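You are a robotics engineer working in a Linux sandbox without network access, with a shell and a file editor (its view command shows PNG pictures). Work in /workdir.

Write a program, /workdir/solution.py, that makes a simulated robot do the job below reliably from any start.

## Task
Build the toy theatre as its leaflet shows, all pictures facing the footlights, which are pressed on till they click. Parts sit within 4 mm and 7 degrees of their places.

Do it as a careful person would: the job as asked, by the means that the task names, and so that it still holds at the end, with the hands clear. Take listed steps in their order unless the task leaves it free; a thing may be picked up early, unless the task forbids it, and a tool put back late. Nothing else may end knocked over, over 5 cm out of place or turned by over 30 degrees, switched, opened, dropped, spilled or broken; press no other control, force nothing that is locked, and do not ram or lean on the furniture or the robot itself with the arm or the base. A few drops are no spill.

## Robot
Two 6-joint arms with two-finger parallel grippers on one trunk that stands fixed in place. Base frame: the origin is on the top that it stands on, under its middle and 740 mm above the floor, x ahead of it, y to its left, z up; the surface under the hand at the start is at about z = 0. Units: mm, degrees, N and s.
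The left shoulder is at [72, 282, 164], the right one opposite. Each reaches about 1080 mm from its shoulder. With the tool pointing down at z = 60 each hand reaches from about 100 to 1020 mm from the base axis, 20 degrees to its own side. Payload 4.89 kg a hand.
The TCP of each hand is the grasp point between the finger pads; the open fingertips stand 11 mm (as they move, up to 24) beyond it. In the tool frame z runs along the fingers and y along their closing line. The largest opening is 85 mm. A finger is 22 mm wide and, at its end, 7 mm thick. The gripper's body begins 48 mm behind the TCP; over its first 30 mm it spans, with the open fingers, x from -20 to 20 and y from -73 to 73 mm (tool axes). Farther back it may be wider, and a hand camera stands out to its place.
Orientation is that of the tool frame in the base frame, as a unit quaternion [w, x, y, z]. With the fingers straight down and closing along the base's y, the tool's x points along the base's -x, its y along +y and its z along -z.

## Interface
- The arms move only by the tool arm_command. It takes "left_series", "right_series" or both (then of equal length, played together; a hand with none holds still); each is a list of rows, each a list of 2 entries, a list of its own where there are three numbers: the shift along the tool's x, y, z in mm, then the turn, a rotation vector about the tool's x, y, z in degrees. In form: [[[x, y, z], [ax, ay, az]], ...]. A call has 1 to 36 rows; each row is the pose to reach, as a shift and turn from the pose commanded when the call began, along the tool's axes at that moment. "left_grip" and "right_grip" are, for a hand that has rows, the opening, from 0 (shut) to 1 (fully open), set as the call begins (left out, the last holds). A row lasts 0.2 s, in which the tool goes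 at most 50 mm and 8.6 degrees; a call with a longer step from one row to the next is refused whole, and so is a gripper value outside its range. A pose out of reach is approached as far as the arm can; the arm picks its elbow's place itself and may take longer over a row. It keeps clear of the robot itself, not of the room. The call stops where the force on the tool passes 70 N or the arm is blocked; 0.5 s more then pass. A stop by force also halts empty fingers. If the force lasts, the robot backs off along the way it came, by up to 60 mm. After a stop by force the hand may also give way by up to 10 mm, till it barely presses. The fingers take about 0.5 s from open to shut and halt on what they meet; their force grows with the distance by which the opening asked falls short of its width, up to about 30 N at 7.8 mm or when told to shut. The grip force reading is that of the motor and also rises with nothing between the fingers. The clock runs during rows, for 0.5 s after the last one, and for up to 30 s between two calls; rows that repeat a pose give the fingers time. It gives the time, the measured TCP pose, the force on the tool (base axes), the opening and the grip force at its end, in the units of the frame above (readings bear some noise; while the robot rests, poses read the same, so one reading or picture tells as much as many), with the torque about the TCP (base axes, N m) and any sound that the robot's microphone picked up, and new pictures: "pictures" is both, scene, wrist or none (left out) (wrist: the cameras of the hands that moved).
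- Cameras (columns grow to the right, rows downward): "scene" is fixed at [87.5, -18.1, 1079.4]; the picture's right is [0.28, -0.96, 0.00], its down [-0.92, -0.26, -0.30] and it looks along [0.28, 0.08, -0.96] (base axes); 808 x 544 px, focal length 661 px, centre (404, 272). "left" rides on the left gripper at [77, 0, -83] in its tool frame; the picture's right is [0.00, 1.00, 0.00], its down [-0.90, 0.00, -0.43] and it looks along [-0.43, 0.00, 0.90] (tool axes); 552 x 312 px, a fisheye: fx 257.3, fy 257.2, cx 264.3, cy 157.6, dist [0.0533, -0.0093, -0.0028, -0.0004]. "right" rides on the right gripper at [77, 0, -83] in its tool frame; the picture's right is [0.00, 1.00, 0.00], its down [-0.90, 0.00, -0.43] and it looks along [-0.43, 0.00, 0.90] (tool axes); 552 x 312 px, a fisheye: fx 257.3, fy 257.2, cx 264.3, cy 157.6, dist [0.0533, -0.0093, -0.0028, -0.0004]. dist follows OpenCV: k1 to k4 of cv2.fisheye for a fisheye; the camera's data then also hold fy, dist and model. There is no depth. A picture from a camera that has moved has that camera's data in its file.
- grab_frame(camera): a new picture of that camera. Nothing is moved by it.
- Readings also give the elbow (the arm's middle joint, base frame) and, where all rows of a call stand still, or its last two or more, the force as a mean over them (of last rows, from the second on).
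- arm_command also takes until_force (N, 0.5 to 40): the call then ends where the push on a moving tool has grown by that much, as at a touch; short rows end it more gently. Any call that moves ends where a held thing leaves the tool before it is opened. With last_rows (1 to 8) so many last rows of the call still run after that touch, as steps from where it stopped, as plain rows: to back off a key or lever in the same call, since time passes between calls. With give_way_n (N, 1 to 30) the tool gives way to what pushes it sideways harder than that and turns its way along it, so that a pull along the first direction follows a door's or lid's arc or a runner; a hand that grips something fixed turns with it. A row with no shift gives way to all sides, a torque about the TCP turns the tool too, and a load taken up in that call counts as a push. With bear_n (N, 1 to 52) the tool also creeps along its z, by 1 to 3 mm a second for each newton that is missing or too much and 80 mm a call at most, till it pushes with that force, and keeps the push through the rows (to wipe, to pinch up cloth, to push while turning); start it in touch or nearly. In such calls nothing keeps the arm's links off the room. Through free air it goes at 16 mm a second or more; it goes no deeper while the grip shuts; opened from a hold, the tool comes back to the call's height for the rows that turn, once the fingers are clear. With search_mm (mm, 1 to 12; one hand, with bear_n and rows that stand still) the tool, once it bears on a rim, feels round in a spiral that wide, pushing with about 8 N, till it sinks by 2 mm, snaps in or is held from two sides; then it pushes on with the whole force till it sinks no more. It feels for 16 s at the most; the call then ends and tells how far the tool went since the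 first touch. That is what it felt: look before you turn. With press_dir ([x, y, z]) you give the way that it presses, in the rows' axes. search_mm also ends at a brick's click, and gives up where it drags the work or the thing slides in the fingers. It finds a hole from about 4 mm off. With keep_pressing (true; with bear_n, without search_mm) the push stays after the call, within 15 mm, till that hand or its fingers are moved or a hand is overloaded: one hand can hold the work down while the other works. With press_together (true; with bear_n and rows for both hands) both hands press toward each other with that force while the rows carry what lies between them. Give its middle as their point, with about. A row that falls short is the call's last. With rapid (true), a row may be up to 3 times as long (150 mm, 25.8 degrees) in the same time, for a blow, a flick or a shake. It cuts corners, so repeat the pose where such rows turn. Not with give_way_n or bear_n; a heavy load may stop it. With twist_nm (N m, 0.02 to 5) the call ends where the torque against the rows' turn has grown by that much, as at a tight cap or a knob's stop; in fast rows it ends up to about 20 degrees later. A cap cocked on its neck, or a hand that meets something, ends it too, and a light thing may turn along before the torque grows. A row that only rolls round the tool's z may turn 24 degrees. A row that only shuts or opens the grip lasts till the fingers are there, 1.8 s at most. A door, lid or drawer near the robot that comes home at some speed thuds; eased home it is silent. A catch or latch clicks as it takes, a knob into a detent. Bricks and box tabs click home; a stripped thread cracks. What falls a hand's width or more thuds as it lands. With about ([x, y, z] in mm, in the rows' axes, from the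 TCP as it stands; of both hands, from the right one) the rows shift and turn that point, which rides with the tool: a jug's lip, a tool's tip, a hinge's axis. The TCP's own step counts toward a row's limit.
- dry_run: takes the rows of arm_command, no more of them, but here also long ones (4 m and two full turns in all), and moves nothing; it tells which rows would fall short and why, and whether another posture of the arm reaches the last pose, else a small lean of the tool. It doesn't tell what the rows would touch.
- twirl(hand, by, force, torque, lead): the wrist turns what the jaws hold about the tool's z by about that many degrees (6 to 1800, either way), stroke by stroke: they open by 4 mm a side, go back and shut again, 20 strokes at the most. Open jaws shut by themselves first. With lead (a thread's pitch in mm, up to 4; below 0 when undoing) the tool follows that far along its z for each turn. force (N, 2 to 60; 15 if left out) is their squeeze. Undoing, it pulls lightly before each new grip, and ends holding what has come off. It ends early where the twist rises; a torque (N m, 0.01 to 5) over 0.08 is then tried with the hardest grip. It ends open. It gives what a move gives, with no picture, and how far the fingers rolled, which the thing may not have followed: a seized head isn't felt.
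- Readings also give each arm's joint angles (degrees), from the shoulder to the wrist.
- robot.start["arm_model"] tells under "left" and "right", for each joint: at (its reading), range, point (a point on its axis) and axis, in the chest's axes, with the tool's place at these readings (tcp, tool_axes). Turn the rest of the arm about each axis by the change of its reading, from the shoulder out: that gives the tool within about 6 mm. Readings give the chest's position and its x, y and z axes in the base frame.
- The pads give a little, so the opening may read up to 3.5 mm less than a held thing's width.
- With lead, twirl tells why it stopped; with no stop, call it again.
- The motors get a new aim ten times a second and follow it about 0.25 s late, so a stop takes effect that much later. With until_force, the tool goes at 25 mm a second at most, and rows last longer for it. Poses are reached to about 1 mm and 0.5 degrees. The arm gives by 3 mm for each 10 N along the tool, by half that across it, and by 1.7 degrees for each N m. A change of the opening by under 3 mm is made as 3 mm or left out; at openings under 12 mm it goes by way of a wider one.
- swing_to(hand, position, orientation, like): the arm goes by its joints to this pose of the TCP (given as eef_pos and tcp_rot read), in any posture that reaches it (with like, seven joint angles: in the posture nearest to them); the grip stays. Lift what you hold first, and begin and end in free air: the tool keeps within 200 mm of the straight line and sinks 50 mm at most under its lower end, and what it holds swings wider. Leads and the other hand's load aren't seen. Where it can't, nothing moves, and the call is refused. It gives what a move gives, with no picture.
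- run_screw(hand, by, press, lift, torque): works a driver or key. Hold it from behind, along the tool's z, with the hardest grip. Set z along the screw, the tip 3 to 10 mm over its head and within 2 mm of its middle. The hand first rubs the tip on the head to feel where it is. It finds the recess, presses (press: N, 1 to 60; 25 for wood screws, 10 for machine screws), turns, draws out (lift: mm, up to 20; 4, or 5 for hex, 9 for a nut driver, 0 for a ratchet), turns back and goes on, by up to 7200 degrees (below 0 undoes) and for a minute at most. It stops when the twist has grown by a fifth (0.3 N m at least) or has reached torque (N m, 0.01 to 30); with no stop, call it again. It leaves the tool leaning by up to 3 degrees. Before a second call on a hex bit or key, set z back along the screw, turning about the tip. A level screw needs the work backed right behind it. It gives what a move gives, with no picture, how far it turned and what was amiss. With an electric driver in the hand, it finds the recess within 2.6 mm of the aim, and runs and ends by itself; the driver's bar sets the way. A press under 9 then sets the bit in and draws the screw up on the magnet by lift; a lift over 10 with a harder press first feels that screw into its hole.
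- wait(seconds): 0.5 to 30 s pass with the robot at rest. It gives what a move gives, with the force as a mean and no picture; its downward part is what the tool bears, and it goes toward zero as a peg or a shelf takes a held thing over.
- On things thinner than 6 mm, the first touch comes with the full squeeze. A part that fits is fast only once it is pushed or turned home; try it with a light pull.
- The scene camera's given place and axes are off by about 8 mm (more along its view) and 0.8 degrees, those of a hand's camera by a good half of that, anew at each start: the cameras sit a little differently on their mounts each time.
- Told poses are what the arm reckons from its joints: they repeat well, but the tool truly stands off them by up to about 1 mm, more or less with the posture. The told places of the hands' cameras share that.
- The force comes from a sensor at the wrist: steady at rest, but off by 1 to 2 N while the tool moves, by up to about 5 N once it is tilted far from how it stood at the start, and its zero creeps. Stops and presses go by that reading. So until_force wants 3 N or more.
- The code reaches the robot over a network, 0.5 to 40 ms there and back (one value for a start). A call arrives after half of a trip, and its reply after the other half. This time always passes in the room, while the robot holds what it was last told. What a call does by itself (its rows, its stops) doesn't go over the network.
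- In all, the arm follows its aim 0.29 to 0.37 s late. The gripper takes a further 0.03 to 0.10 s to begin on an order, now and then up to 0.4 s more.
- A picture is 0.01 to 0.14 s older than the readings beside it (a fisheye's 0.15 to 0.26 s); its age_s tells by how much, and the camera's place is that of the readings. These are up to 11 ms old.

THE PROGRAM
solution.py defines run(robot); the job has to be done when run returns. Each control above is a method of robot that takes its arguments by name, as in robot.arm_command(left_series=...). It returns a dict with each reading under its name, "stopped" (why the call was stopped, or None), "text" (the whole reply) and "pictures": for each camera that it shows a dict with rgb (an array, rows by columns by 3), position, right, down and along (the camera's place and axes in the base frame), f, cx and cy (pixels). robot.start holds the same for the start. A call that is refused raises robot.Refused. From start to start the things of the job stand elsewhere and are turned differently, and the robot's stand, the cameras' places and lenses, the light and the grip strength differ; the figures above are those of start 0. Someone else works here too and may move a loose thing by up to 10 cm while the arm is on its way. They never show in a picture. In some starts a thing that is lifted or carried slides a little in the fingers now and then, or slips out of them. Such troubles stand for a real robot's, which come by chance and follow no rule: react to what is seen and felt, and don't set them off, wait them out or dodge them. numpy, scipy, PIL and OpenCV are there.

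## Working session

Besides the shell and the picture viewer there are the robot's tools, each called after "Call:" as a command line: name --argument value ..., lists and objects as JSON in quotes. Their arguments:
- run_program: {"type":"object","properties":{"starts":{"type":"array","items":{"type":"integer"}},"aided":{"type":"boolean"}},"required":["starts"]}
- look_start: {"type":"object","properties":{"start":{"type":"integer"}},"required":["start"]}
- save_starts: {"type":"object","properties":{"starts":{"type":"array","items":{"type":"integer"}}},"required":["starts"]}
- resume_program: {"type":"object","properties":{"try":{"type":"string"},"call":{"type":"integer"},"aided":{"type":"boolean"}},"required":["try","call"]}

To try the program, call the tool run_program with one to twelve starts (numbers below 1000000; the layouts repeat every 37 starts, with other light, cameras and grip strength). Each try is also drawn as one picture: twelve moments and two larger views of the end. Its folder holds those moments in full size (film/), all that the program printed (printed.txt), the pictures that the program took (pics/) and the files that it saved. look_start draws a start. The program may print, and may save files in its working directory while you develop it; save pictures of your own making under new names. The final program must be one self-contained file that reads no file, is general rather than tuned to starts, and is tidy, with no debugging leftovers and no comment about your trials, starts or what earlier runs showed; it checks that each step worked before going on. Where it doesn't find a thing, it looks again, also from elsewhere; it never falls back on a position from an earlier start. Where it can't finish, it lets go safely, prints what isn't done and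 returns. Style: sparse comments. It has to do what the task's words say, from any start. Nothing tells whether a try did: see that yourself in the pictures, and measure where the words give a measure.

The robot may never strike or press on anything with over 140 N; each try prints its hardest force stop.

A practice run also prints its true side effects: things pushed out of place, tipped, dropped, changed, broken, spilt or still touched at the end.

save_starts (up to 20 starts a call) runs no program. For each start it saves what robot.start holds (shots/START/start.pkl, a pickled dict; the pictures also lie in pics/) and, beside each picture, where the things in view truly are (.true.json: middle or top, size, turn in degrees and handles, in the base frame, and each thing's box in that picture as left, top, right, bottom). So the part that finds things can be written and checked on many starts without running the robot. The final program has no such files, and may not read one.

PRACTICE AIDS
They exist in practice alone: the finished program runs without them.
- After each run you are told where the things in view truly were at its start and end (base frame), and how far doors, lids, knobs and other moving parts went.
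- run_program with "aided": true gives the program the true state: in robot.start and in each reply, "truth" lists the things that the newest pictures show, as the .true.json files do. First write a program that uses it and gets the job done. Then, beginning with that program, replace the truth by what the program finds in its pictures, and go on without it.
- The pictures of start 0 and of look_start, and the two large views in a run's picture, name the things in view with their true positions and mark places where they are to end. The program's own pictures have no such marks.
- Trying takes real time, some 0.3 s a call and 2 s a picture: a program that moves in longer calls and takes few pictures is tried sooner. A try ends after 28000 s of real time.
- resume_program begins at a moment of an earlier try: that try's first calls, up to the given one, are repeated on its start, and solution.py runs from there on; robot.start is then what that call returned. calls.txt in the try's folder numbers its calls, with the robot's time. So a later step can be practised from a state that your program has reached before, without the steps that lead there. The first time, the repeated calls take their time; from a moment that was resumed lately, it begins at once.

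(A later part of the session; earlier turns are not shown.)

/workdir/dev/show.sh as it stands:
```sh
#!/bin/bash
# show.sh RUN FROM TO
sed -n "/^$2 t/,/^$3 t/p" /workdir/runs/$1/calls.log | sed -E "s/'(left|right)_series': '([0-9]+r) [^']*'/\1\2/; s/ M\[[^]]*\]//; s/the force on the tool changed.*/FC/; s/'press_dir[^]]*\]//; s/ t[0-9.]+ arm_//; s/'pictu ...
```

```bash
cd /workdir; python dev/sum.py 019; echo; tail -40 runs/019_start3/calls.log | cut -c1-200
```

```text
3 100s/33: RELOC-stage | RELOC-stage | RELOC-stage | [the right camera does not make out the s]
4 896s/367: fo2@40: R 22 5 1 0 0 | hills@159: RELOC-panels 48 12 2 0 | heade@264: [the right hand finds no clear way] -28! 18! 63 53 15 0 | fi1@286: [the fingers meet something on the way do] R R 25 -1 | fi2@337: D*3 R 26 -1 [The theatre is built.]
5 500s/203: fo1@23: 23 3 0 -2 -2 | fo2@43: 22 5 2 1 1 | fir t@185: 48 11 0 0 [it does not show in its place] [it is no longer in its rack]!!!! [it is no longer in its rack. ]
6 762s/329: fo1@23: 22 5 2 2 1 1 | fo2@45: x R 22 2 0 0 | fi1@282: D*6 R 25 0 | fi2@311: 25 0 [The theatre is built.]
7 857s/356: fo1@23: R 22 2 1 1 | fo2@54: 22 5 2 1 1 | waves@72: 48 13 4 2 2 47 15 10 1 0 | house@135: 48 21 21 21 48 34 0 | heade@278: D*6 53 17 0 | fi1@298: R 25 0 | fi2@326: D*3 R 25 0 [The theatre is built.]
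17 1479s/577: fo1@23: D*6 R 22 2 1 1 | fo2@54: R 22 6 2 2 0 0 | heade@266: D*6 52 17 0 | fi1@284: R 24 0 | fi2@313: D*3 x x x x x x x R x x x R x x x <thud> R x x R x x x R x x x R x x x R x x x R x x x R x x x R x x x R x x x R x x x R x x x R x x x R [it will not stand upright. ]
24 512s/210: fo1@23: R 23 2 0 0 | fo2@53: x 22 6 2 0 0 | fir t@194: 49 0 [it does not show in its place] [it is no longer in its rack]!!!! [it is no longer in its rack. ]
26 827s/349: fo1@23: R 22 2 0 0 | fo2@52: D*18 R 22 2 1 1 | boat@115: 47 18 7 7 7 48 20 11 0 0 | heade@276: 52 10 17 12 8 8 53 25 0 | fi2@321: R 24 0 [The theatre is built.]

# settle 7v T(399.0,329.0,0.0|y0.0 t0) => [T(399.0,331.7,0.0|y-0.0 t0) 0.75]
# settle 7v T(375.0,-279.0,0.0|y0.0 t0) => [T(380.3,-279.8,0.0|y1.7 t0) 0.62]
12 t31.7 arm_ {'right_series': '16r [39.6, 319.8, 200.4, 0.4, -0.4, 90.0]', 'pictures': 'wrist'} -> [360.8, 39.9, 99.7] w85.1 F[-0.5, 0.1, 0.0] M[-0.01, -0.07, 0.01] 
13 t35.4 arm_ {'right_series': '14r [-1.5, -6.6, -37.2, 3.9, 4.7, -90.0]', 'pictures': 'wrist'} -> [354.3, 38.2, 136.4] w85.1 F[-0.3, -0.3, -0.5] M[0.06, -0.04, -0.02] 
14 t39.0 arm_ {'right_series': '14r [-10.9, 3.3, 45.4, 3.9, -4.7, -90.0]', 'pictures': 'wrist'} -> [360.7, 41.5, 90.6] w85.1 F[-0.2, 0.2, 0.1] M[-0.01, -0.04, 0.0] 
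15 t42.5 arm_ {'right_series': '13r [2.4, 3.7, -18.1, 3.5, 5.0, -80.0]', 'pictures': 'wrist'} -> [357.5, 38.8, 108.9] w85.1 F[0.1, 0.4, -0.6] M[-0.03, 0.01, -0.02] 
# calibrate 6v => [[-8.87  6.02 10.92 -0.25  2.47  0.64] T(361.3,44.5,0.0|y-4.3 t0) 0.36]
# > relocate right stage
16 t44.4 arm_ {'right_series': '5r [15.6, -0.1, -160.6, 0.0, 0.0, 0.0]'} -> [357.4, 39.2, 270.1] w85.1 F[0.0, 0.2, -0.5] M[-0.01, -0.02, -0.01] 
17 t49.4 arm_ {'right_series': '21r [-20.2, 4.6, -22.4, -24.9, -1.3, 156.9]'} -> [334.6, 38.4, 290.6] w85.1 F[-0.3, 0.2, -0.2] M[-0.03, -0.05, 0.0] 
18 t50.9 arm_ {'right_series': '4r [2.1, 0.4, -1.8, -0.3, 1.2, 11.1]', 'pictures': 'wrist'} -> [332.6, 38.7, 292.2] w85.1 F[0.2, 0.1, -0.2] M[-0.01, 0.04, 0.0] 
# match => [T(287.0,49.0,0.0|y-4.0 t0) 0.94]
# settle 1v T(287.0,49.0,0.0|y-4.0 t0) => [T(287.9,48.0,0.0|y-4.7 t0) 0.97]
# refit . stage => 0.90
19 t55.2 arm_ {'right_series': '16r [-1.5, 10.9, 198.2, -10.3, -11.0, 89.6]', 'pictures': 'wrist'} -> [287.9, 49.3, 99.3] w85.1 F[0.1, 0.1, 0.1] M[0.0, 0.02, 0.03] 
20 t58.9 arm_ {'right_series': '14r [-1.5, -6.5, -37.3, 3.9, 4.8, -89.9]', 'pictures': 'wrist'} -> [281.7, 48.2, 136.4] w85.1 F[-0.4, 0.1, -0.9] M[0.0, -0.05, 0.0] 
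21 t62.5 arm_ {'right_series': '14r [-10.9, 3.2, 45.4, 3.9, -4.7, -90.0]', 'pictures': 'wrist'} -> [288.4, 51.4, 90.5] w85.1 F[0.0, 0.2, 0.4] M[-0.02, 0.0, 0.02] 
22 t65.9 arm_ {'right_series': '13r [2.4, 3.7, -18.1, 3.5, 5.0, -79.9]', 'pictures': 'wrist'} -> [284.5, 48.7, 108.3] w85.1 F[0.2, 0.2, -0.9] M[-0.02, 0.02, -0.01] 
# calibrate 4v => [[-0.68 -2.65 -5.39  0.03 -0.31  0.82] T(284.6,46.2,0.0|y-5.6 t0) 0.52]
# > relocate right stage
23 t67.8 arm_ {'right_series': '5r [15.5, -0.0, -160.7, 0.0, 0.0, 0.0]'} -> [284.0, 48.7, 269.8] w85.1 F[0.1, 0.1, -0.3] M[-0.01, 0.02, -0.02] 
24 t72.8 arm_ {'right_series': '21r [-19.9, 4.6, -22.4, -24.9, -1.3, 156.9]'} -> [261.9, 47.7, 290.5] w85.1 F[-0.3, 0.0, 0.3] M[0.0, -0.03, -0.01] 
25 t74.3 arm_ {'right_series': '4r [2.0, 0.5, -1.9, -0.3, 1.2, 11.2]', 'pictures': 'wrist'} -> [260.3, 48.2, 292.4] w85.1 F[-0.7, 0.2, -0.6] M[-0.02, -0.08, 0.01] 
# match => [T(287.0,49.0,0.0|y-4.7 t0) 0.95]
# settle 1v T(287.0,49.0,0.0|y-4.7 t0) => [T(287.6,47.9,0.0|y-4.7 t0) 0.97]
# refit . stage => 0.97
26 t78.3 arm_ {'right_series': '14r [-71.7, 1.1, 181.4, -10.2, -11.0, 89.6]', 'pictures': 'wrist'} -> [287.7, 49.5, 99.8] w85.1 F[-0.4, -0.3, 0.7] M[0.05, -0.06, -0.01] 
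27 t81.9 arm_ {'right_series': '14r [-1.6, -6.6, -37.2, 3.9, 4.7, -89.9]', 'pictures': 'wrist'} -> [281.4, 47.8, 136.9] w85.1 F[-0.5, 0.0, -0.9] M[-0.01, -0.06, -0.01] 
28 t85.6 arm_ {'right_series': '14r [-10.9, 3.2, 45.5, 3.9, -4.7, -89.9]', 'pictures': 'wrist'} -> [287.1, 50.8, 90.5] w85.1 F[-0.3, 0.4, 0.3] M[-0.05, -0.03, 0.01] 
29 t89.0 arm_ {'right_series': '13r [2.3, 3.6, -18.1, 3.5, 5.0, -80.0]', 'pictures': 'wrist'} -> [283.6, 49.2, 108.6] w85.1 F[-0.3, 0.3, -0.6] M[-0.01, -0.05, -0.02] 
# calibrate 4v => [[-1.28 -2.46 -5.44  0.17 -0.15  0.61] T(284.6,46.0,0.0|y-5.4 t0) 0.50]
# > relocate right stage
30 t90.8 arm_ {'right_series': '5r [15.5, 0.0, -160.7, 0.0, 0.0, 0.0]'} -> [283.6, 48.7, 269.7] w85.1 F[-0.3, 0.1, -0.8] M[0.01, -0.05, -0.03] 
31 t95.9 arm_ {'right_series': '21r [-19.8, 4.7, -22.4, -24.9, -1.4, 157.0]'} -> [261.4, 47.9, 290.1] w85.1 F[-0.5, 0.5, -0.2] M[-0.05, -0.06, 0.0] 
32 t97.4 arm_ {'right_series': '4r [1.9, 0.5, -1.9, -0.3, 1.2, 11.2]', 'pictures': 'wrist'} -> [260.2, 47.9, 292.4] w85.1 F[-0.1, 0.1, 0.0] M[-0.01, -0.02, 0.0] 
# match => [T(287.0,49.0,0.0|y-4.7 t0) 0.95]
# settle 1v T(287.0,49.0,0.0|y-4.7 t0) => [T(287.7,47.8,0.0|y-4.7 t0) 0.96]
# refit . stage => 0.94
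# PRINT Stopped: the right camera does not make out the stage. Not done: footlight 1, footlight 2, waves, whale, boat, houses, lighthouse, hills, clock tower, fir tree, sky, pillar 1, pillar 2, header
33 t100.5 arm_ {'right_series': '10r [-134.5, -327.9, -39.8, -0.0, -13.5, -0.0]'} -> [399.6, -280.5, 300.2] w85.1 F[0.2, 0.7, -0.5] M[-0.1, 0.04, 0.01] 
```

```bash
cd /workdir && grep -n -B12 -A3 "confirm right fir" runs/019_start24/calls.log | cut -c1-180; grep -n -B8 -A3 "confirm right fir" runs/019_start5/calls.log | cut -c1-180; cat dev/v1.py dev/v3.py
```

```text
374-204 t492.6 arm_ {'right_series': '2r [-4.4, 39.4, -0.0, -0.0, 0.0, -0.0]'} -> [367.3, 93.7, 229.2] w2.8 F[0.1, 0.3, -0.5] M[0.0, 0.02, 0.02] 
375-205 t497.5 arm_ {'right_series': '21r [-0.3, 0.1, 91.9, -0.0, 0.0, -0.0]', 'until_force': 10, 'pictures': 'wrist'} -> [367.5, 93.6, 138.2] w2.8 F[-1.0, 0.2, 0.3] M[-0.02, -0.15
376-#    err [0.5, -0.3, 48.6, 0.1, -0.1, -0.1]
377-# refit . stage => 0.97
378-206 t498.4 arm_ {'right_series': '1r [-0.3, 0.3, 2.1, -0.0, 0.0, -0.0]'} -> [367.1, 94.5, 135.9] w2.8 F[-0.2, 0.2, 0.2] M[0.02, -0.03, 0.02] 
379-207 t504.2 arm_ {'right_series': '26r [-0.1, 0.0, 50.3, 0.0, 0.0, 0.0]', 'until_force': 4} -> [366.4, 94.5, 89.6] w2.8 F[-0.8, 0.1, 1.0] M[0.0, -0.07, 0.01] stopped in row 26 (
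380-#    err [-0.1, 0.5, 0.0, 0.2, -0.2, -0.1]
381-208 t505.9 arm_ {'right_series': '4r [0.0, 0.0, 0.0, 0.0, 0.0, 0.0]', 'right_grip': 0.16470588235294117} -> [366.4, 94.5, 89.6] w14.0 F[-0.1, 0.4, 0.5] M[-0.02, -0.02, 0.02] 
382-209 t508.0 arm_ {'right_series': '7r [0.1, -0.1, -62.4, 0.0, 0.0, 0.0]', 'pictures': 'wrist'} -> [366.5, 94.5, 152.1] w14.0 F[-0.6, -0.2, -0.6] M[0.06, -0.08, -0.02] 
383-# refit . stage => 0.97
384-# refine 1v T(367.0,94.3,7.0|y6.8 t0) => [T(366.7,94.4,7.0|y6.9 t1) 0.50]
385-210 t511.7 arm_ {'right_series': '13r [375.9, 10.8, -147.4, -0.1, -0.0, 96.8]'} -> [400.2, -279.7, 300.0] w14.0 F[-0.5, -0.1, -0.5] M[0.06, -0.05, 0.01] 
386:# confirm right fir tree => False
387-# PRINT fir tree: it does not show in its place
388-# > back_off
389-# PRINT fir tree: it is no longer in its rack
366-#    err [0.5, -0.1, 0.2, 0.0, -0.3, 0.1]
367-200 t492.5 arm_ {'right_series': '3r [0.0, 0.0, 4.7, 0.0, 0.0, 0.0]', 'until_force': 5} -> [328.7, 45.6, 89.1] w2.8 F[-0.3, 0.2, 1.1] M[-0.04, -0.1, 0.0] stopped in row 3 (righ
368-#    err [0.8, 0.1, 0.2, 0.0, -0.3, 0.1]
369-201 t494.2 arm_ {'right_series': '4r [0.0, 0.0, 0.0, 0.0, 0.0, 0.0]', 'right_grip': 0.16470588235294117} -> [328.7, 45.6, 89.1] w14.0 F[-0.3, 0.4, 0.2] M[-0.08, -0.05, 0.0] 
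370-202 t496.3 arm_ {'right_series': '7r [-0.0, -0.4, -63.0, 0.0, 0.0, 0.0]', 'pictures': 'wrist'} -> [328.2, 45.4, 151.6] w14.0 F[-0.8, 0.5, -0.4] M[-0.1, -0.11, -0.02] 
371-# refit . stage => 1.00
372-# refine 1v T(329.0,45.2,7.0|y-0.6 t0) => [T(328.5,45.1,7.0|y-0.6 t0) 0.36]
373-203 t499.6 arm_ {'right_series': '12r [325.0, -74.2, -147.6, -0.3, 0.3, 89.7]'} -> [400.1, -280.1, 299.9] w14.0 F[-0.4, 0.8, 0.1] M[-0.1, -0.04, -0.02] 
374:# confirm right fir tree => False
375-# PRINT fir tree: it does not show in its place
376-# > back_off
377-# PRINT fir tree: it is no longer in its rack
exec(open('/workdir/dev/load.py').read())
run=sys.argv[1]; V=stored(run); ims=[]
for n in map(int,sys.argv[2:]):
    v=V[n]; items=[]
    ims.append(draw(v,items,1.6))
sheet(ims,2)
exec(open('/workdir/dev/load.py').read())
ims=[]
for a in sys.argv[1:]:
    run,ns,p=a.split(':'); V=stored(run); p=np.array(eval(p),float)
    for n in map(int,ns.split(',')):
        v=V[n]; u,w=v.project(p).astype(int); im=np.pad(v.rgb,((70,70),(70,70),(0,0)))[w:w+140,u:u+140]
        ims.append(cv2.resize(im[...,::-1].astype(np.uint8),None,fx=2.5,fy=2.5,interpolation=cv2.INTER_CUBIC))
sheet(ims,4)
```

```bash
cd /workdir && dev/show.sh 019_start17 313 400 170
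```

```text
313 {left6r, P} -> [285.7, 136.2, 209.1] w25.7 F0.0 
# refit . stage => 0.96
# refine 1v T(285.3,135.9,133.0|y0.4 t0) => [T(286.0,136.1,133.2|y0.4 t0) 1.00]
# confirm left finial 1 => True
# PRINT finial 1: in place
# SNAP finial 2 at call 313
314 {left14r, P} -> [277.9, 340.3, 203.8] w25.7 F-0.2 
# leads fo:(610,446)0.38,(664,474)0.31,(558,240)0.30,(86,500)0.28,(566,260)0.18,(614,388)0.17 fi:(392,-356)0.19,(456,-360)0.13,(488,-490)0.12 he:
315 {left5r, P} -> [364.6, 263.7, 203.8] w25.7 F-0.2 
# leads fo:(610,446)0.38,(664,474)0.31,(558,240)0.30,(86,500)0.28,(566,260)0.18,(614,388)0.17 fi:(392,-356)0.19,(456,-360)0.13,(488,-490)0.12,(416,-116)0.12 he:
316 {left8r, P} -> [136.5, 277.5, 203.2] w25.7 F0.3 
# leads fo:(610,446)0.38,(664,474)0.31,(558,240)0.30,(86,500)0.28,(566,260)0.18,(614,388)0.17 fi:(392,-356)0.19,(456,-360)0.13,(488,-490)0.12,(416,-116)0.12 he:
317 {left11r, P} -> [365.1, 488.2, 203.5] w25.7 F-0.1 
# leads fo:(610,446)0.38,(664,474)0.31,(558,240)0.30,(86,500)0.28,(566,260)0.18,(614,388)0.17 fi:(392,-356)0.19,(456,-360)0.13,(488,-490)0.12,(416,-116)0.12 he:
DRY left hand would fall short: row 35 (row 35: the arm would meet the robot's body; short by 3.0 mm and 6.0 degrees; no clear posture reaches the last pose from here; it
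DRY left hand would fall short: row 36 (row 36: the arm would meet the robot's body; short by 9.0 mm and 2.0 degrees; no clear posture reaches the last pose from here; it
DRY left hand would fall short: row 36 (row 36: the arm would meet the robot's body; short by 4.0 mm and 6.0 degrees; no clear posture reaches the last pose from here; it
# NOWAY left T(150.0,560.2,191.8|y90.0 t175)
318 {left15r, P} -> [364.7, 38.4, 203.7] w25.7 F-0.5 
# leads fo:(610,446)0.38,(664,474)0.31,(558,240)0.30,(86,500)0.28,(566,260)0.18,(614,388)0.17 fi:(392,-356)0.19,(456,-360)0.13,(488,-490)0.12,(416,-116)0.12,(390,46)0.15,
319 {left10r, P} -> [599.1, 263.5, 204.1] w25.7 F-0.5 
# leads fo:(610,446)0.38,(664,474)0.31,(558,240)0.30,(86,500)0.28,(566,260)0.18,(614,388)0.17 fi:(392,-356)0.19,(456,-360)0.13,(488,-490)0.12,(416,-116)0.12,(390,46)0.15,
320 {left16r, P} -> [130.9, 38.8, 202.9] w25.7 F-0.1 
# leads fo:(610,446)0.38,(664,474)0.31,(558,240)0.30,(86,500)0.28,(566,260)0.18,(614,388)0.17 fi:(392,-356)0.19,(456,-360)0.13,(488,-490)0.12,(416,-116)0.12,(390,46)0.15,
321 {left20r, P} -> [598.9, 488.7, 204.2] w25.7 F-0.1 
# leads fo:(610,446)0.38,(664,474)0.31,(558,240)0.30,(86,500)0.28,(566,260)0.18,(614,388)0.17 fi:(392,-356)0.19,(456,-360)0.13,(488,-490)0.12,(416,-116)0.12,(390,46)0.15,
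322 {left15r, P} -> [599.4, 37.9, 203.8] w25.7 F-0.4 
# leads fo:(610,446)0.38,(664,474)0.31,(558,240)0.30,(86,500)0.28,(566,260)0.18,(614,388)0.17 fi:(392,-356)0.19,(456,-360)0.13,(488,-490)0.12,(416,-116)0.12,(390,46)0.15,
323 {left11r} -> [419.8, 380.2, 300.0] w25.7 F0.2 
324 {right6r, P} -> [364.3, -186.5, 204.4] w16.1 F0.3 
# leads fo:(610,446)0.38,(664,474)0.31,(558,240)0.30,(86,500)0.28,(566,260)0.18,(614,388)0.17 fi:(392,-356)0.19,(456,-360)0.13,(488,-490)0.12,(416,-116)0.12,(390,46)0.15,
325 {right4r} -> [399.5, -280.4, 300.9] w16.1 F0.2 
326 {left16r, P} -> [309.9, 200.3, 87.2] w25.7 F0.4 
327 {left8r, P} -> [311.6, 199.8, 86.1] w25.7 F-0.4 
# fit_knob 2v finial [310.  198.   24.5] => [T(303.6,213.3,17.2|y-68.5 t89) 0.20 0.00]
# coverage 2v finial => [[0. 0.]
 [0. 0.]]
# leads fo:(610,446)0.38,(664,474)0.31,(558,240)0.30,(86,500)0.28,(566,260)0.18,(614,388)0.17 fi:(392,-356)0.19,(456,-360)0.13,(488,-490)0.12,(416,-116)0.12,(390,46)0.15,
328 {left20r} -> [420.0, 379.9, 299.8] w25.7 F-0.2 
329 {right21r} -> [245.5, -191.7, 206.2] w16.1 F-0.1 
330 {right5r, P} -> [221.3, -186.4, 192.0] w16.1 F0.2 
# leads fo:(610,446)0.38,(664,474)0.31,(558,240)0.30,(86,500)0.28,(566,260)0.18,(614,388)0.17 fi:(392,-356)0.19,(456,-360)0.13,(488,-490)0.12,(416,-116)0.12,(390,46)0.15,
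331 {right21r} -> [551.1, -175.7, 219.7] w16.1 F0.3 
332 {right5r, P} -> [599.4, -186.8, 203.4] w16.1 F-0.2 
# leads fo:(610,446)0.38,(664,474)0.31,(558,240)0.30,(86,500)0.28,(566,260)0.18,(614,388)0.17 fi:(392,-356)0.19,(456,-360)0.13,(488,-490)0.12,(416,-116)0.12,(390,46)0.15,
333 {right11r, P} -> [364.3, -410.9, 203.8] w16.1 F0.3 
# leads fo:(610,446)0.38,(664,474)0.31,(558,240)0.30,(86,500)0.28,(566,260)0.18,(614,388)0.17 fi:(392,-356)0.19,(456,-360)0.13,(488,-490)0.12,(416,-116)0.12,(390,46)0.15,
334 {right8r, P} -> [605.1, -425.7, 203.3] w16.1 F0.1 
# leads fo:(610,446)0.38,(664,474)0.31,(558,240)0.30,(86,500)0.28,(566,260)0.18,(614,388)0.17 fi:(392,-356)0.19,(456,-360)0.13,(488,-490)0.12,(416,-116)0.12,(390,46)0.15,
335 {right7r} -> [399.9, -280.0, 299.3] w16.1 F0.2 
336 {left16r, P} -> [382.7, -86.8, 151.9] w25.7 F1.3 
337 {left20r, P} -> [432.2, -17.7, 190.1] w25.7 F-0.2 
# fit_knob 2v finial [432.  -38.   35.5] => [T(445.0,-31.9,27.3|y-157.1 t86) 0.51 0.04]
# coverage 2v finial => [[0.02 0.  ]
 [0.01 0.  ]]
# leads fo:(610,446)0.38,(664,474)0.31,(558,240)0.30,(86,500)0.28,(566,260)0.18,(614,388)0.17 fi:(392,-356)0.19,(456,-360)0.13,(488,-490)0.12,(416,-116)0.12,(390,46)0.15,
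338 {left13r} -> [419.7, 380.0, 300.4] w25.7 F-0.4 
339 {right9r, P} -> [395.2, -386.0, 100.4] w16.1 F0.6 
340 {right14r, P} -> [398.1, -383.7, 100.3] w16.1 F0.3 
# fit_knob 2v finial [ 398.  -386.    38.5] => [T(385.3,-373.9,30.0|y-91.3 t85) 0.36 0.04]
# coverage 2v finial => [[0.14 0.07]
 [0.01 0.  ]]
# leads fo:(610,446)0.38,(664,474)0.31,(558,240)0.30,(86,500)0.28,(566,260)0.18,(614,388)0.17 fi:(392,-356)0.19,(456,-360)0.13,(488,-490)0.12,(416,-116)0.12,(390,46)0.15,
341 {right14r} -> [399.9, -281.0, 300.0] w16.1 F0.3 
342 {left15r, P} -> [297.6, 459.4, 167.0] w25.7 F-0.5 
# leads fo:(610,446)0.38,(664,474)0.31,(558,240)0.30,(86,500)0.28,(566,260)0.18,(614,388)0.17 fi:(392,-356)0.19,(456,-360)0.13,(488,-490)0.12,(416,-116)0.12,(390,46)0.15,
343 {left17r, P} -> [489.8, 356.3, 87.0] w25.7 F0.5 
344 {left14r, P} -> [491.9, 358.1, 86.9] w25.7 F-0.8 
# fit_knob 2v finial [492.  356.   24.5] => [T(484.8,346.6,17.1|y-0.2 t88) 0.34 0.09]
# coverage 2v finial => [[0.02 0.14]
 [0.   0.02]]
# leads fo:(610,446)0.38,(664,474)0.31,(558,240)0.30,(86,500)0.28,(566,260)0.18,(614,388)0.17 fi:(392,-356)0.19,(456,-360)0.13,(488,-490)0.12,(416,-116)0.12,(390,46)0.15,
345 {left7r, P} -> [384.3, 382.6, 166.3] w25.7 F-0.9 
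# leads fo:(610,446)0.38,(664,474)0.31,(558,240)0.30,(86,500)0.28,(566,260)0.18,(614,388)0.17 fi:(392,-356)0.19,(456,-360)0.13,(488,-490)0.12,(416,-116)0.12,(390,46)0.15,
346 {left23r} -> [179.9, 155.1, 164.5] w25.7 F0.0 
347 {left5r, P} -> [150.3, 145.0, 167.1] w25.7 F0.2 
# leads fo:(610,446)0.38,(664,474)0.31,(558,240)0.30,(86,500)0.28,(566,260)0.18,(614,388)0.17 fi:(392,-356)0.19,(456,-360)0.13,(488,-490)0.12,(416,-116)0.12,(390,46)0.15,
348 {left24r} -> [406.1, 532.5, 169.6] w25.7 F-0.9 
349 {left5r, P} -> [384.2, 607.5, 167.1] w25.7 F-1.1 
# leads fo:(610,446)0.38,(664,474)0.31,(558,240)0.30,(86,500)0.28,(566,260)0.18,(614,388)0.17 fi:(392,-356)0.19,(456,-360)0.13,(488,-490)0.12,(416,-116)0.12,(390,46)0.15,
350 {left17r, P} -> [635.7, 476.0, 77.2] w25.7 F0.2 
351 {left14r, P} -> [638.3, 478.1, 77.3] w25.7 F-1.1 
# fit_knob 2v finial [638.  476.   15.5] => [T(648.0,463.3,0.0|y0.0 t1) 0.38 0.05]
# coverage 2v finial => [[0.4 0.2]
 [0.  0. ]]
352 {left21r} -> [646.2, 463.9, 75.8] w25.7 F-0.7 
353 {left5r, P} -> [647.7, 461.8, 77.4] w25.7 F-0.5 
# fit_knob 3v finial [647.87 463.69  15.5 ] => [T(650.9,462.9,0.1|y0.0 t1) 0.29 0.04]
# coverage 3v finial => [[0.44 0.22 0.  ]
 [0.   0.   0.  ]]
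354 {left20r, P} -> [649.6, 464.3, 77.3] w25.7 F-0.8 
# fit_knob 4v finial [651.25 462.71  15.5 ] => [T(651.1,462.9,0.0|y0.0 t2) 0.33 0.04]
# coverage 4v finial => arr
# find finial => [T(651.5,462.7,0.0|y0.0 t0) loose finial 42 False]
355 {left8r, g0.50, P} -> [651.6, 462.6, 55.8] w42.7 F0.1 
# > take left finial 2 loose finial 42 T(651.5,462.7,25.7|y180.0 t180)
356 {left1r} -> [651.6, 462.7, 55.8] w42.7 F0.1 
357 {left7r, uf8} -> [651.9, 462.6, 27.4] w42.7 F3.3 
358 {left1r} -> [651.9, 462.6, 27.4] w42.7 F3.2 
359 {left1r} -> [651.9, 462.6, 27.4] w42.7 F3.2 
360 {left1r} -> [651.9, 462.6, 27.4] w42.7 F3.2 
361 {left4r, g0.0} -> [652.2, 459.3, 29.3] w16.3 F8.8 
362 {left4r} -> [651.1, 459.1, 57.7] w16.3 F-0.6 
# > set_aside left finial 0
363 {left10r} -> [398.0, 277.5, 69.2] w16.3 F-0.2 
364 {left35r, uf3} -> [398.7, 274.3, 56.0] w16.3 F0.1  FC
#    err [113.6, 333.1, -106.3, -0.9, -0.1, -0.6]
365 {left4r, g0.37} -> [398.5, 274.3, 56.1] w31.9 F-0.4 
366 {left3r} -> [398.2, 277.4, 101.1] w31.9 F-0.5 
367 {left4r, P} -> [396.0, 276.7, 100.2] w31.9 F-0.2 
368 {left14r, P} -> [397.7, 278.7, 100.0] w31.9 F-0.8 
# fit_knob 2v finial [398.   274.08  38.5 ] => [T(412.4,287.8,32.4|y-2.0 t93) 0.40 0.02]
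# coverage 2v finial => [[0.44 0.21]
 [0.   0.  ]]
369 {left21r} -> [396.3, 286.4, 99.1] w31.9 F-0.1 
370 {left5r, P} -> [396.7, 286.7, 100.7] w31.9 F0.0 
# fit_knob 3v finial [396.99 288.34  38.5 ] => [T(412.6,289.2,32.7|y1.9 t95) 0.34 0.05]
# coverage 3v finial => [[0.43 0.21 0.49]
 [0.   0.   0.  ]]
371 {left20r, P} -> [395.7, 290.3, 101.0] w31.9 F-0.6 
# fit_knob 4v finial [397.18 288.73  38.5 ] => [T(391.9,288.1,23.0|y0.0 t1) 0.38 0.03]
# coverage 4v finial => arr
# find finial => [T(391.8,288.3,23.0|y0.0 t0) loose finial 44 False]
372 {left8r, g0.50, P} -> [391.2, 288.7, 79.2] w43.2 F-0.1 
# > take left finial 2 loose finial 44 T(391.8,288.3,48.7|y180.0 t180)
373 {left1r} -> [391.3, 288.6, 79.2] w43.2 F-0.3 
374 {left7r, uf8} -> [391.7, 288.9, 49.1] w43.2 F0.6 
375 {left1r} -> [391.6, 288.9, 49.1] w43.2 F0.6 
376 {left4r, g0.0} -> [391.6, 288.9, 49.4] w16.3 F0.7 
377 {left4r} -> [391.7, 288.4, 81.8] w16.3 F-0.2 
# > set_aside left finial 0
378 {left1r} -> [397.4, 280.8, 65.2] w16.3 F0.0 
379 {left33r, uf3} -> [398.1, 280.8, 48.1] w16.3 F1.7  FC
#    err [113.9, 340.0, -111.3, -0.2, 0.0, -0.5]
380 {left4r, g0.37} -> [398.1, 280.8, 48.1] w31.9 F0.0 
381 {left4r} -> [397.5, 281.0, 92.7] w31.9 F-0.6 
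382 {left4r, P} -> [395.8, 281.0, 100.2] w31.9 F-0.6 
383 {left14r, P} -> [398.1, 283.1, 100.5] w31.9 F-0.8 
# fit_knob 2v finial [398.26 280.76  38.5 ] => [T(414.3,288.4,31.8|y20.9 t92) 0.41 0.07]
# coverage 2v finial => [[0.49 0.  ]
 [0.   0.  ]]
384 {left21r} -> [398.5, 281.8, 98.9] w31.9 F0.0 
385 {left5r, P} -> [399.3, 280.5, 100.3] w31.9 F0.2 
# fit_knob 3v finial [399.88 282.89  38.5 ] => [T(409.9,297.6,31.6|y44.4 t90) 0.39 0.03]
# coverage 3v finial => [[0.31 0.01 0.56]
 [0.06 0.   0.  ]]
386 {left20r, P} -> [397.5, 287.6, 100.5] w31.9 F-1.0 
# fit_knob 4v finial [398.86 286.68  38.5 ] => [T(410.2,297.9,30.8|y-135.1 t87) 0.39 0.06]
# coverage 4v finial => arr
# find finial => [T(399.0,287.1,23.0|y0.0 t0) loose finial 46 False]
387 {left8r, g0.50, P} -> [399.2, 287.7, 78.9] w42.7 F0.2 
# > take left finial 2 loose finial 46 T(399.0,287.1,48.7|y180.0 t180)
388 {left1r} -> [399.2, 287.8, 78.9] w42.7 F0.2 
389 {left7r, uf8} -> [399.3, 286.9, 48.6] w42.7 F0.0 
390 {left1r} -> [399.4, 287.0, 48.7] w42.7 F0.0 
391 {left4r, g0.0} -> [399.8, 288.5, 50.2] w16.3 F3.4 heard: thud
392 {left4r} -> [398.9, 289.0, 81.6] w16.3 F-0.6 
# > set_aside left finial 0
393 {left1r} -> [398.0, 282.0, 66.2] w16.3 F0.4 
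394 {left34r, uf3} -> [398.8, 282.4, 50.7] w16.3 F0.5  FC
#    err [113.6, 341.9, -109.5, 0.3, 0.1, -0.2]
395 {left4r, g0.37} -> [398.8, 282.3, 50.8] w32.4 F-0.2 
396 {left4r} -> [397.9, 280.5, 95.1] w32.4 F-0.6 
397 {left4r, P} -> [395.6, 281.4, 100.6] w32.4 F-0.2 
398 {left14r, P} -> [398.1, 283.1, 100.3] w32.4 F-0.8 
# fit_knob 2v finial [397.99 282.47  38.5 ] => [T(418.0,280.1,30.2|y157.8 t84) 0.56 0.22]
# coverage 2v finial => [[0.66 0.23]
 [0.01 0.  ]]
399 {left21r} -> [401.6, 283.7, 99.0] w32.4 F-0.1 
400 {left5r, P} -> [403.4, 283.1, 99.7] w32.4 F0.2 
```

```bash
cd /workdir && rm -f tmp/a.png; python dev/v1.py 019_start17 350 354 367 368 370 371
```

```text
(no output)
```

View /workdir/tmp/a.png

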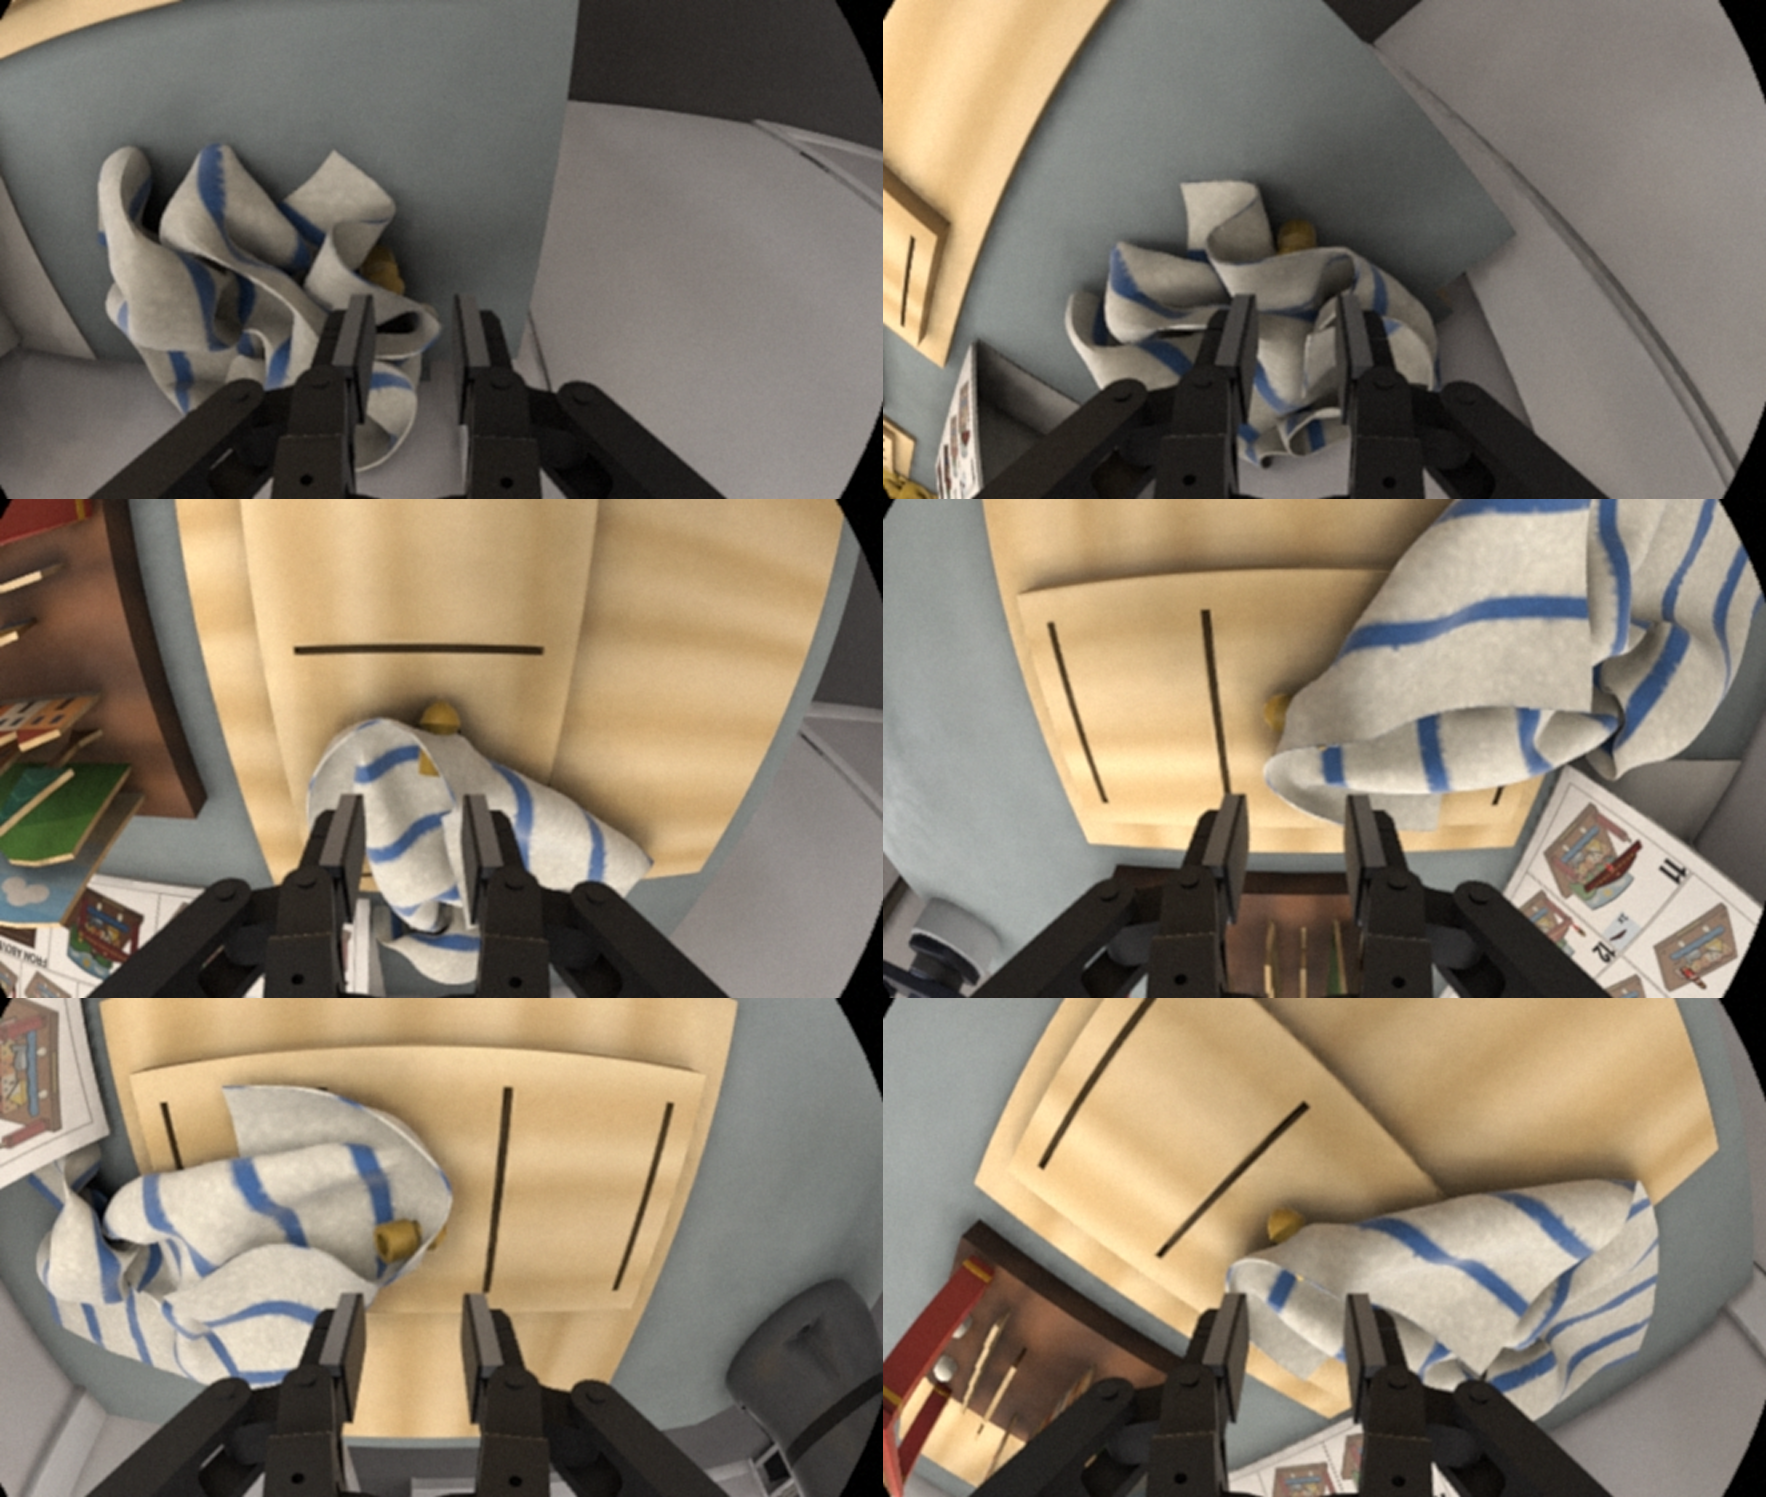

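```bash
cd /workdir && dev/show.sh 019_start4 264 312 170 | grep -v "^# leads" | cut -c1-170
```

```text
264 {right8r, P} -> [281.8, 21.1, 187.7] w31.7 F-0.2 
# refit . stage => 0.97
# refine 1v T(283.0,21.4,7.0|y1.0 t0) => [T(283.1,20.5,7.4|y1.0 t0) 0.99]
# confirm right pillar 2 => True
# PRINT pillar 2: in place
# SNAP header at call 264
265 {right16r, P} -> [655.9, -199.0, 114.9] w31.7 F-0.2 
266 {right8r, P} -> [659.6, -214.5, 115.7] w31.7 F-0.4 
# fit_header 2v T(675.0,-203.0,0.0|y172.0 t0) => [T(680.8,-202.9,-0.4|y172.4 t0) 0.99]
# painted_side 2v => -1.00
# find header => [T(680.8,-202.9,-0.4|y-7.6 t0) loose header 16 True]
267 {right20r, g0.21, P} -> [675.8, -206.4, 92.7] w17.6 F-0.3 
# refine 1v T(680.8,-202.9,-0.4|y-7.6 t0) => [T(680.3,-203.3,-0.4|y-7.7 t0) 0.95]
# > take right header loose header 16 T(675.2,-207.8,38.5|y84.5 t164)
268 {right1r} -> [675.5, -207.9, 92.8] w17.6 F-0.1 
269 {right11r, uf8} -> [675.4, -207.7, 38.7] w17.6 F-0.7 
270 {right1r} -> [675.4, -207.7, 38.7] w17.6 F-0.6 
271 {right4r, g0.0} -> [675.5, -207.8, 39.0] w4.0 F1.0 
272 {right6r} -> [674.9, -208.1, 91.9] w4.0 F-0.9 
# > insert right header
# NOWAY right T(321.4,114.5,220.4|y91.0 t168)
# NOWAY right T(281.4,114.5,220.4|y91.0 t168)
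# NOWAY right T(281.4,114.5,219.4|y91.0 t168)
# NOWAY right T(281.4,114.5,217.8|y91.0 t168)
# PRINT header: the right hand finds no clear way
# > back_off
273 {right4r, uf12} -> [675.3, -208.0, 136.5] w4.0 F-1.0 
#    err [396.1, -330.5, -27.6, -0.7, -10.5, -8.5]
# > insert right header
# NOWAY right T(321.4,114.5,220.4|y91.0 t168)
# NOWAY right T(281.4,114.5,220.4|y91.0 t168)
# NOWAY right T(281.4,114.5,219.4|y91.0 t168)
# NOWAY right T(281.4,114.5,217.8|y91.0 t168)
# PRINT header: the right hand finds no clear way
# > back_off
274 {right3r, uf12} -> [675.4, -207.8, 181.9] w4.0 F-1.4 
#    err [396.2, -330.3, 17.8, -0.7, -10.5, -8.5]
# > insert right header
# NOWAY right T(321.4,114.5,220.4|y91.0 t168)
# NOWAY right T(281.4,114.5,220.4|y91.0 t168)
# NOWAY right T(281.4,114.5,219.4|y91.0 t168)
# NOWAY right T(281.4,114.5,217.8|y91.0 t168)
# PRINT header: the right hand finds no clear way
# > back_off
275 {right3r, uf12} -> [675.6, -207.8, 226.8] w4.0 F-0.8 
#    err [396.4, -330.3, 62.7, -0.7, -10.5, -8.5]
# > insert right header
276 {right16r, P} -> [322.3, 115.7, 220.4] w4.0 F-0.9 
# refit . stage => 0.92
277 {right3r} -> [281.2, 115.6, 220.2] w4.0 F-0.9 
278 {right3r, uf10, P} -> [281.3, 115.6, 218.2] w4.0 F-0.9 
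#    err [0.6, 0.8, 53.4, -0.3, 0.1, -0.1]
# refit . stage => 1.00
279 {right1r} -> [282.0, 123.0, 216.0] w4.0 F-0.5 
280 {right1r} -> [280.9, 122.4, 215.5] w4.0 F-0.6 
281 {right31r, uf16} -> [281.4, 122.9, 180.2] w4.0 F0.6  FC
#    err [0.2, 8.3, 15.4, 0.1, -0.0, -0.2]
282 {right1r} -> [281.5, 123.1, 184.2] w4.0 F-0.8 
283 {right1r} -> [281.2, 114.5, 183.8] w4.0 F-0.6 
284 {right13r, uf4} -> [281.1, 114.9, 162.3] w4.0 F0.8  FC
#    err [-0.3, 0.3, 0.1, 0.1, -0.0, -0.2]
285 {right4r, g0.18} -> [281.1, 114.9, 162.3] w15.8 F0.1 
286 {right6r, P} -> [280.8, 114.8, 211.8] w15.8 F-0.8 
# refit . stage => 0.98
# refine 1v T(281.7,120.0,125.0|y1.2 t0) => [T(281.6,119.4,125.2|y1.1 t1) 0.98]
# confirm right header => True
# PRINT header: in place
# SNAP finial 1 at call 286
287 {right12r} -> [401.1, -279.8, 300.8] w15.8 F0.1 
288 {left21r} -> [472.2, 232.5, 170.2] w14.0 F1.0 
289 {left7r, P} -> [470.5, 208.1, 103.4] w14.0 F0.9 
290 {left18r, P} -> [465.9, 246.8, 94.4] w14.0 F1.3 
# fit_knob 2v finial [466.  208.   15.5] => [T(467.0,195.6,7.8|y90.3 t88) 0.76 0.39]
# coverage 2v finial => [[0.9  0.87]
 [0.   0.  ]]
# find finial => [T(467.0,195.6,7.6|y95.1 t88) loose finial 17 True]
291 {left18r, g0.50, P} -> [469.8, 211.2, 54.0] w42.8 F1.1 
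# refine 1v T(467.0,195.6,7.6|y95.1 t88) => [T(467.3,195.5,7.6|y95.1 t88) 1.00]
# agreement 1v finial => 0.88
# > take left finial 1 loose finial 17 T(469.9,211.0,24.6|y-0.0 t180)
292 {left1r} -> [469.8, 211.3, 54.1] w42.8 F1.1 
293 {left6r, uf8} -> [470.8, 211.3, 31.0] w42.8 F2.9  FC
# PRINT finial 1: the fingers meet something on the way down
# > back_off
294 {left4r, uf12} -> [469.8, 210.9, 75.3] w42.8 F-0.2 
295 {left3r, P} -> [471.0, 195.6, 103.7] w42.8 F0.6 
296 {left13r, P} -> [493.6, 222.8, 95.4] w42.8 F1.9 
# fit_knob 2v finial [466.99 195.62  15.5 ] => [T(466.6,195.7,7.5|y91.4 t87) 0.87 0.35]
# coverage 2v finial => [[0.91 0.9 ]
 [0.   0.09]]
# find finial => [T(466.6,195.7,7.7|y93.7 t88) loose finial 18 True]
297 {left23r, g0.50, P} -> [474.1, 210.9, 56.7] w42.8 F1.0 
# refine 1v T(466.6,195.7,7.7|y93.7 t88) => [T(466.7,195.5,7.7|y93.7 t88) 0.82]
# agreement 1v finial => 0.77
# > take left finial 1 loose finial 18 T(474.8,211.0,26.8|y-180.0 t165)
298 {left1r} -> [474.2, 210.9, 56.8] w42.8 F1.3 
299 {left6r, uf8} -> [474.9, 211.2, 26.6] w42.8 F2.0 
300 {left1r} -> [474.9, 211.2, 26.6] w42.8 F1.7 
301 {left4r, g0.0} -> [474.9, 211.2, 26.6] w31.7 F1.8 
302 {left4r} -> [474.9, 210.5, 59.7] w31.7 F1.1 
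# > set_aside left finial 15
303 {left7r} -> [407.2, 383.3, 65.4] w31.7 F0.9 
304 {left33r, uf3} -> [407.7, 382.8, 48.1] w31.7 F2.3  FC
#    err [131.6, 144.7, -103.8, -90.6, 49.6, 93.6]
305 {left4r, g0.56} -> [407.7, 382.8, 48.1] w48.2 F1.5 
306 {left4r} -> [407.2, 382.6, 93.2] w48.2 F1.7 
307 {left7r, P} -> [397.3, 378.3, 100.8] w48.2 F0.6 
308 {left14r, P} -> [399.9, 380.1, 100.3] w48.2 F1.0 
# fit_knob 2v finial [399.77 378.22  38.5 ] => [T(409.5,366.6,30.0|y132.9 t86) 0.68 0.27]
# coverage 2v finial => [[0.94 0.92]
 [0.04 0.  ]]
309 {left21r} -> [399.3, 376.8, 98.9] w48.2 F-0.8 
310 {left5r, P} -> [399.9, 376.9, 100.0] w48.2 F1.1 
# fit_knob 3v finial [400.19 378.91  38.5 ] => [T(408.2,365.6,30.6|y114.6 t88) 0.65 0.29]
# coverage 3v finial => [[0.92 0.92 0.92]
 [0.04 0.   0.  ]]
311 {left14r, P} -> [402.5, 378.9, 100.6] w48.2 F1.3 
# fit_knob 4v finial [400.25 378.89  38.5 ] => [T(407.5,364.9,31.6|y-59.4 t92) 0.62 0.26]
# coverage 4v finial => arr
# find finial => [T(407.5,364.9,30.6|y119.0 t88) loose finial 20 True]
312 {left21r, g0.32} -> [395.4, 382.0, 84.0] w28.4 F1.2 
```

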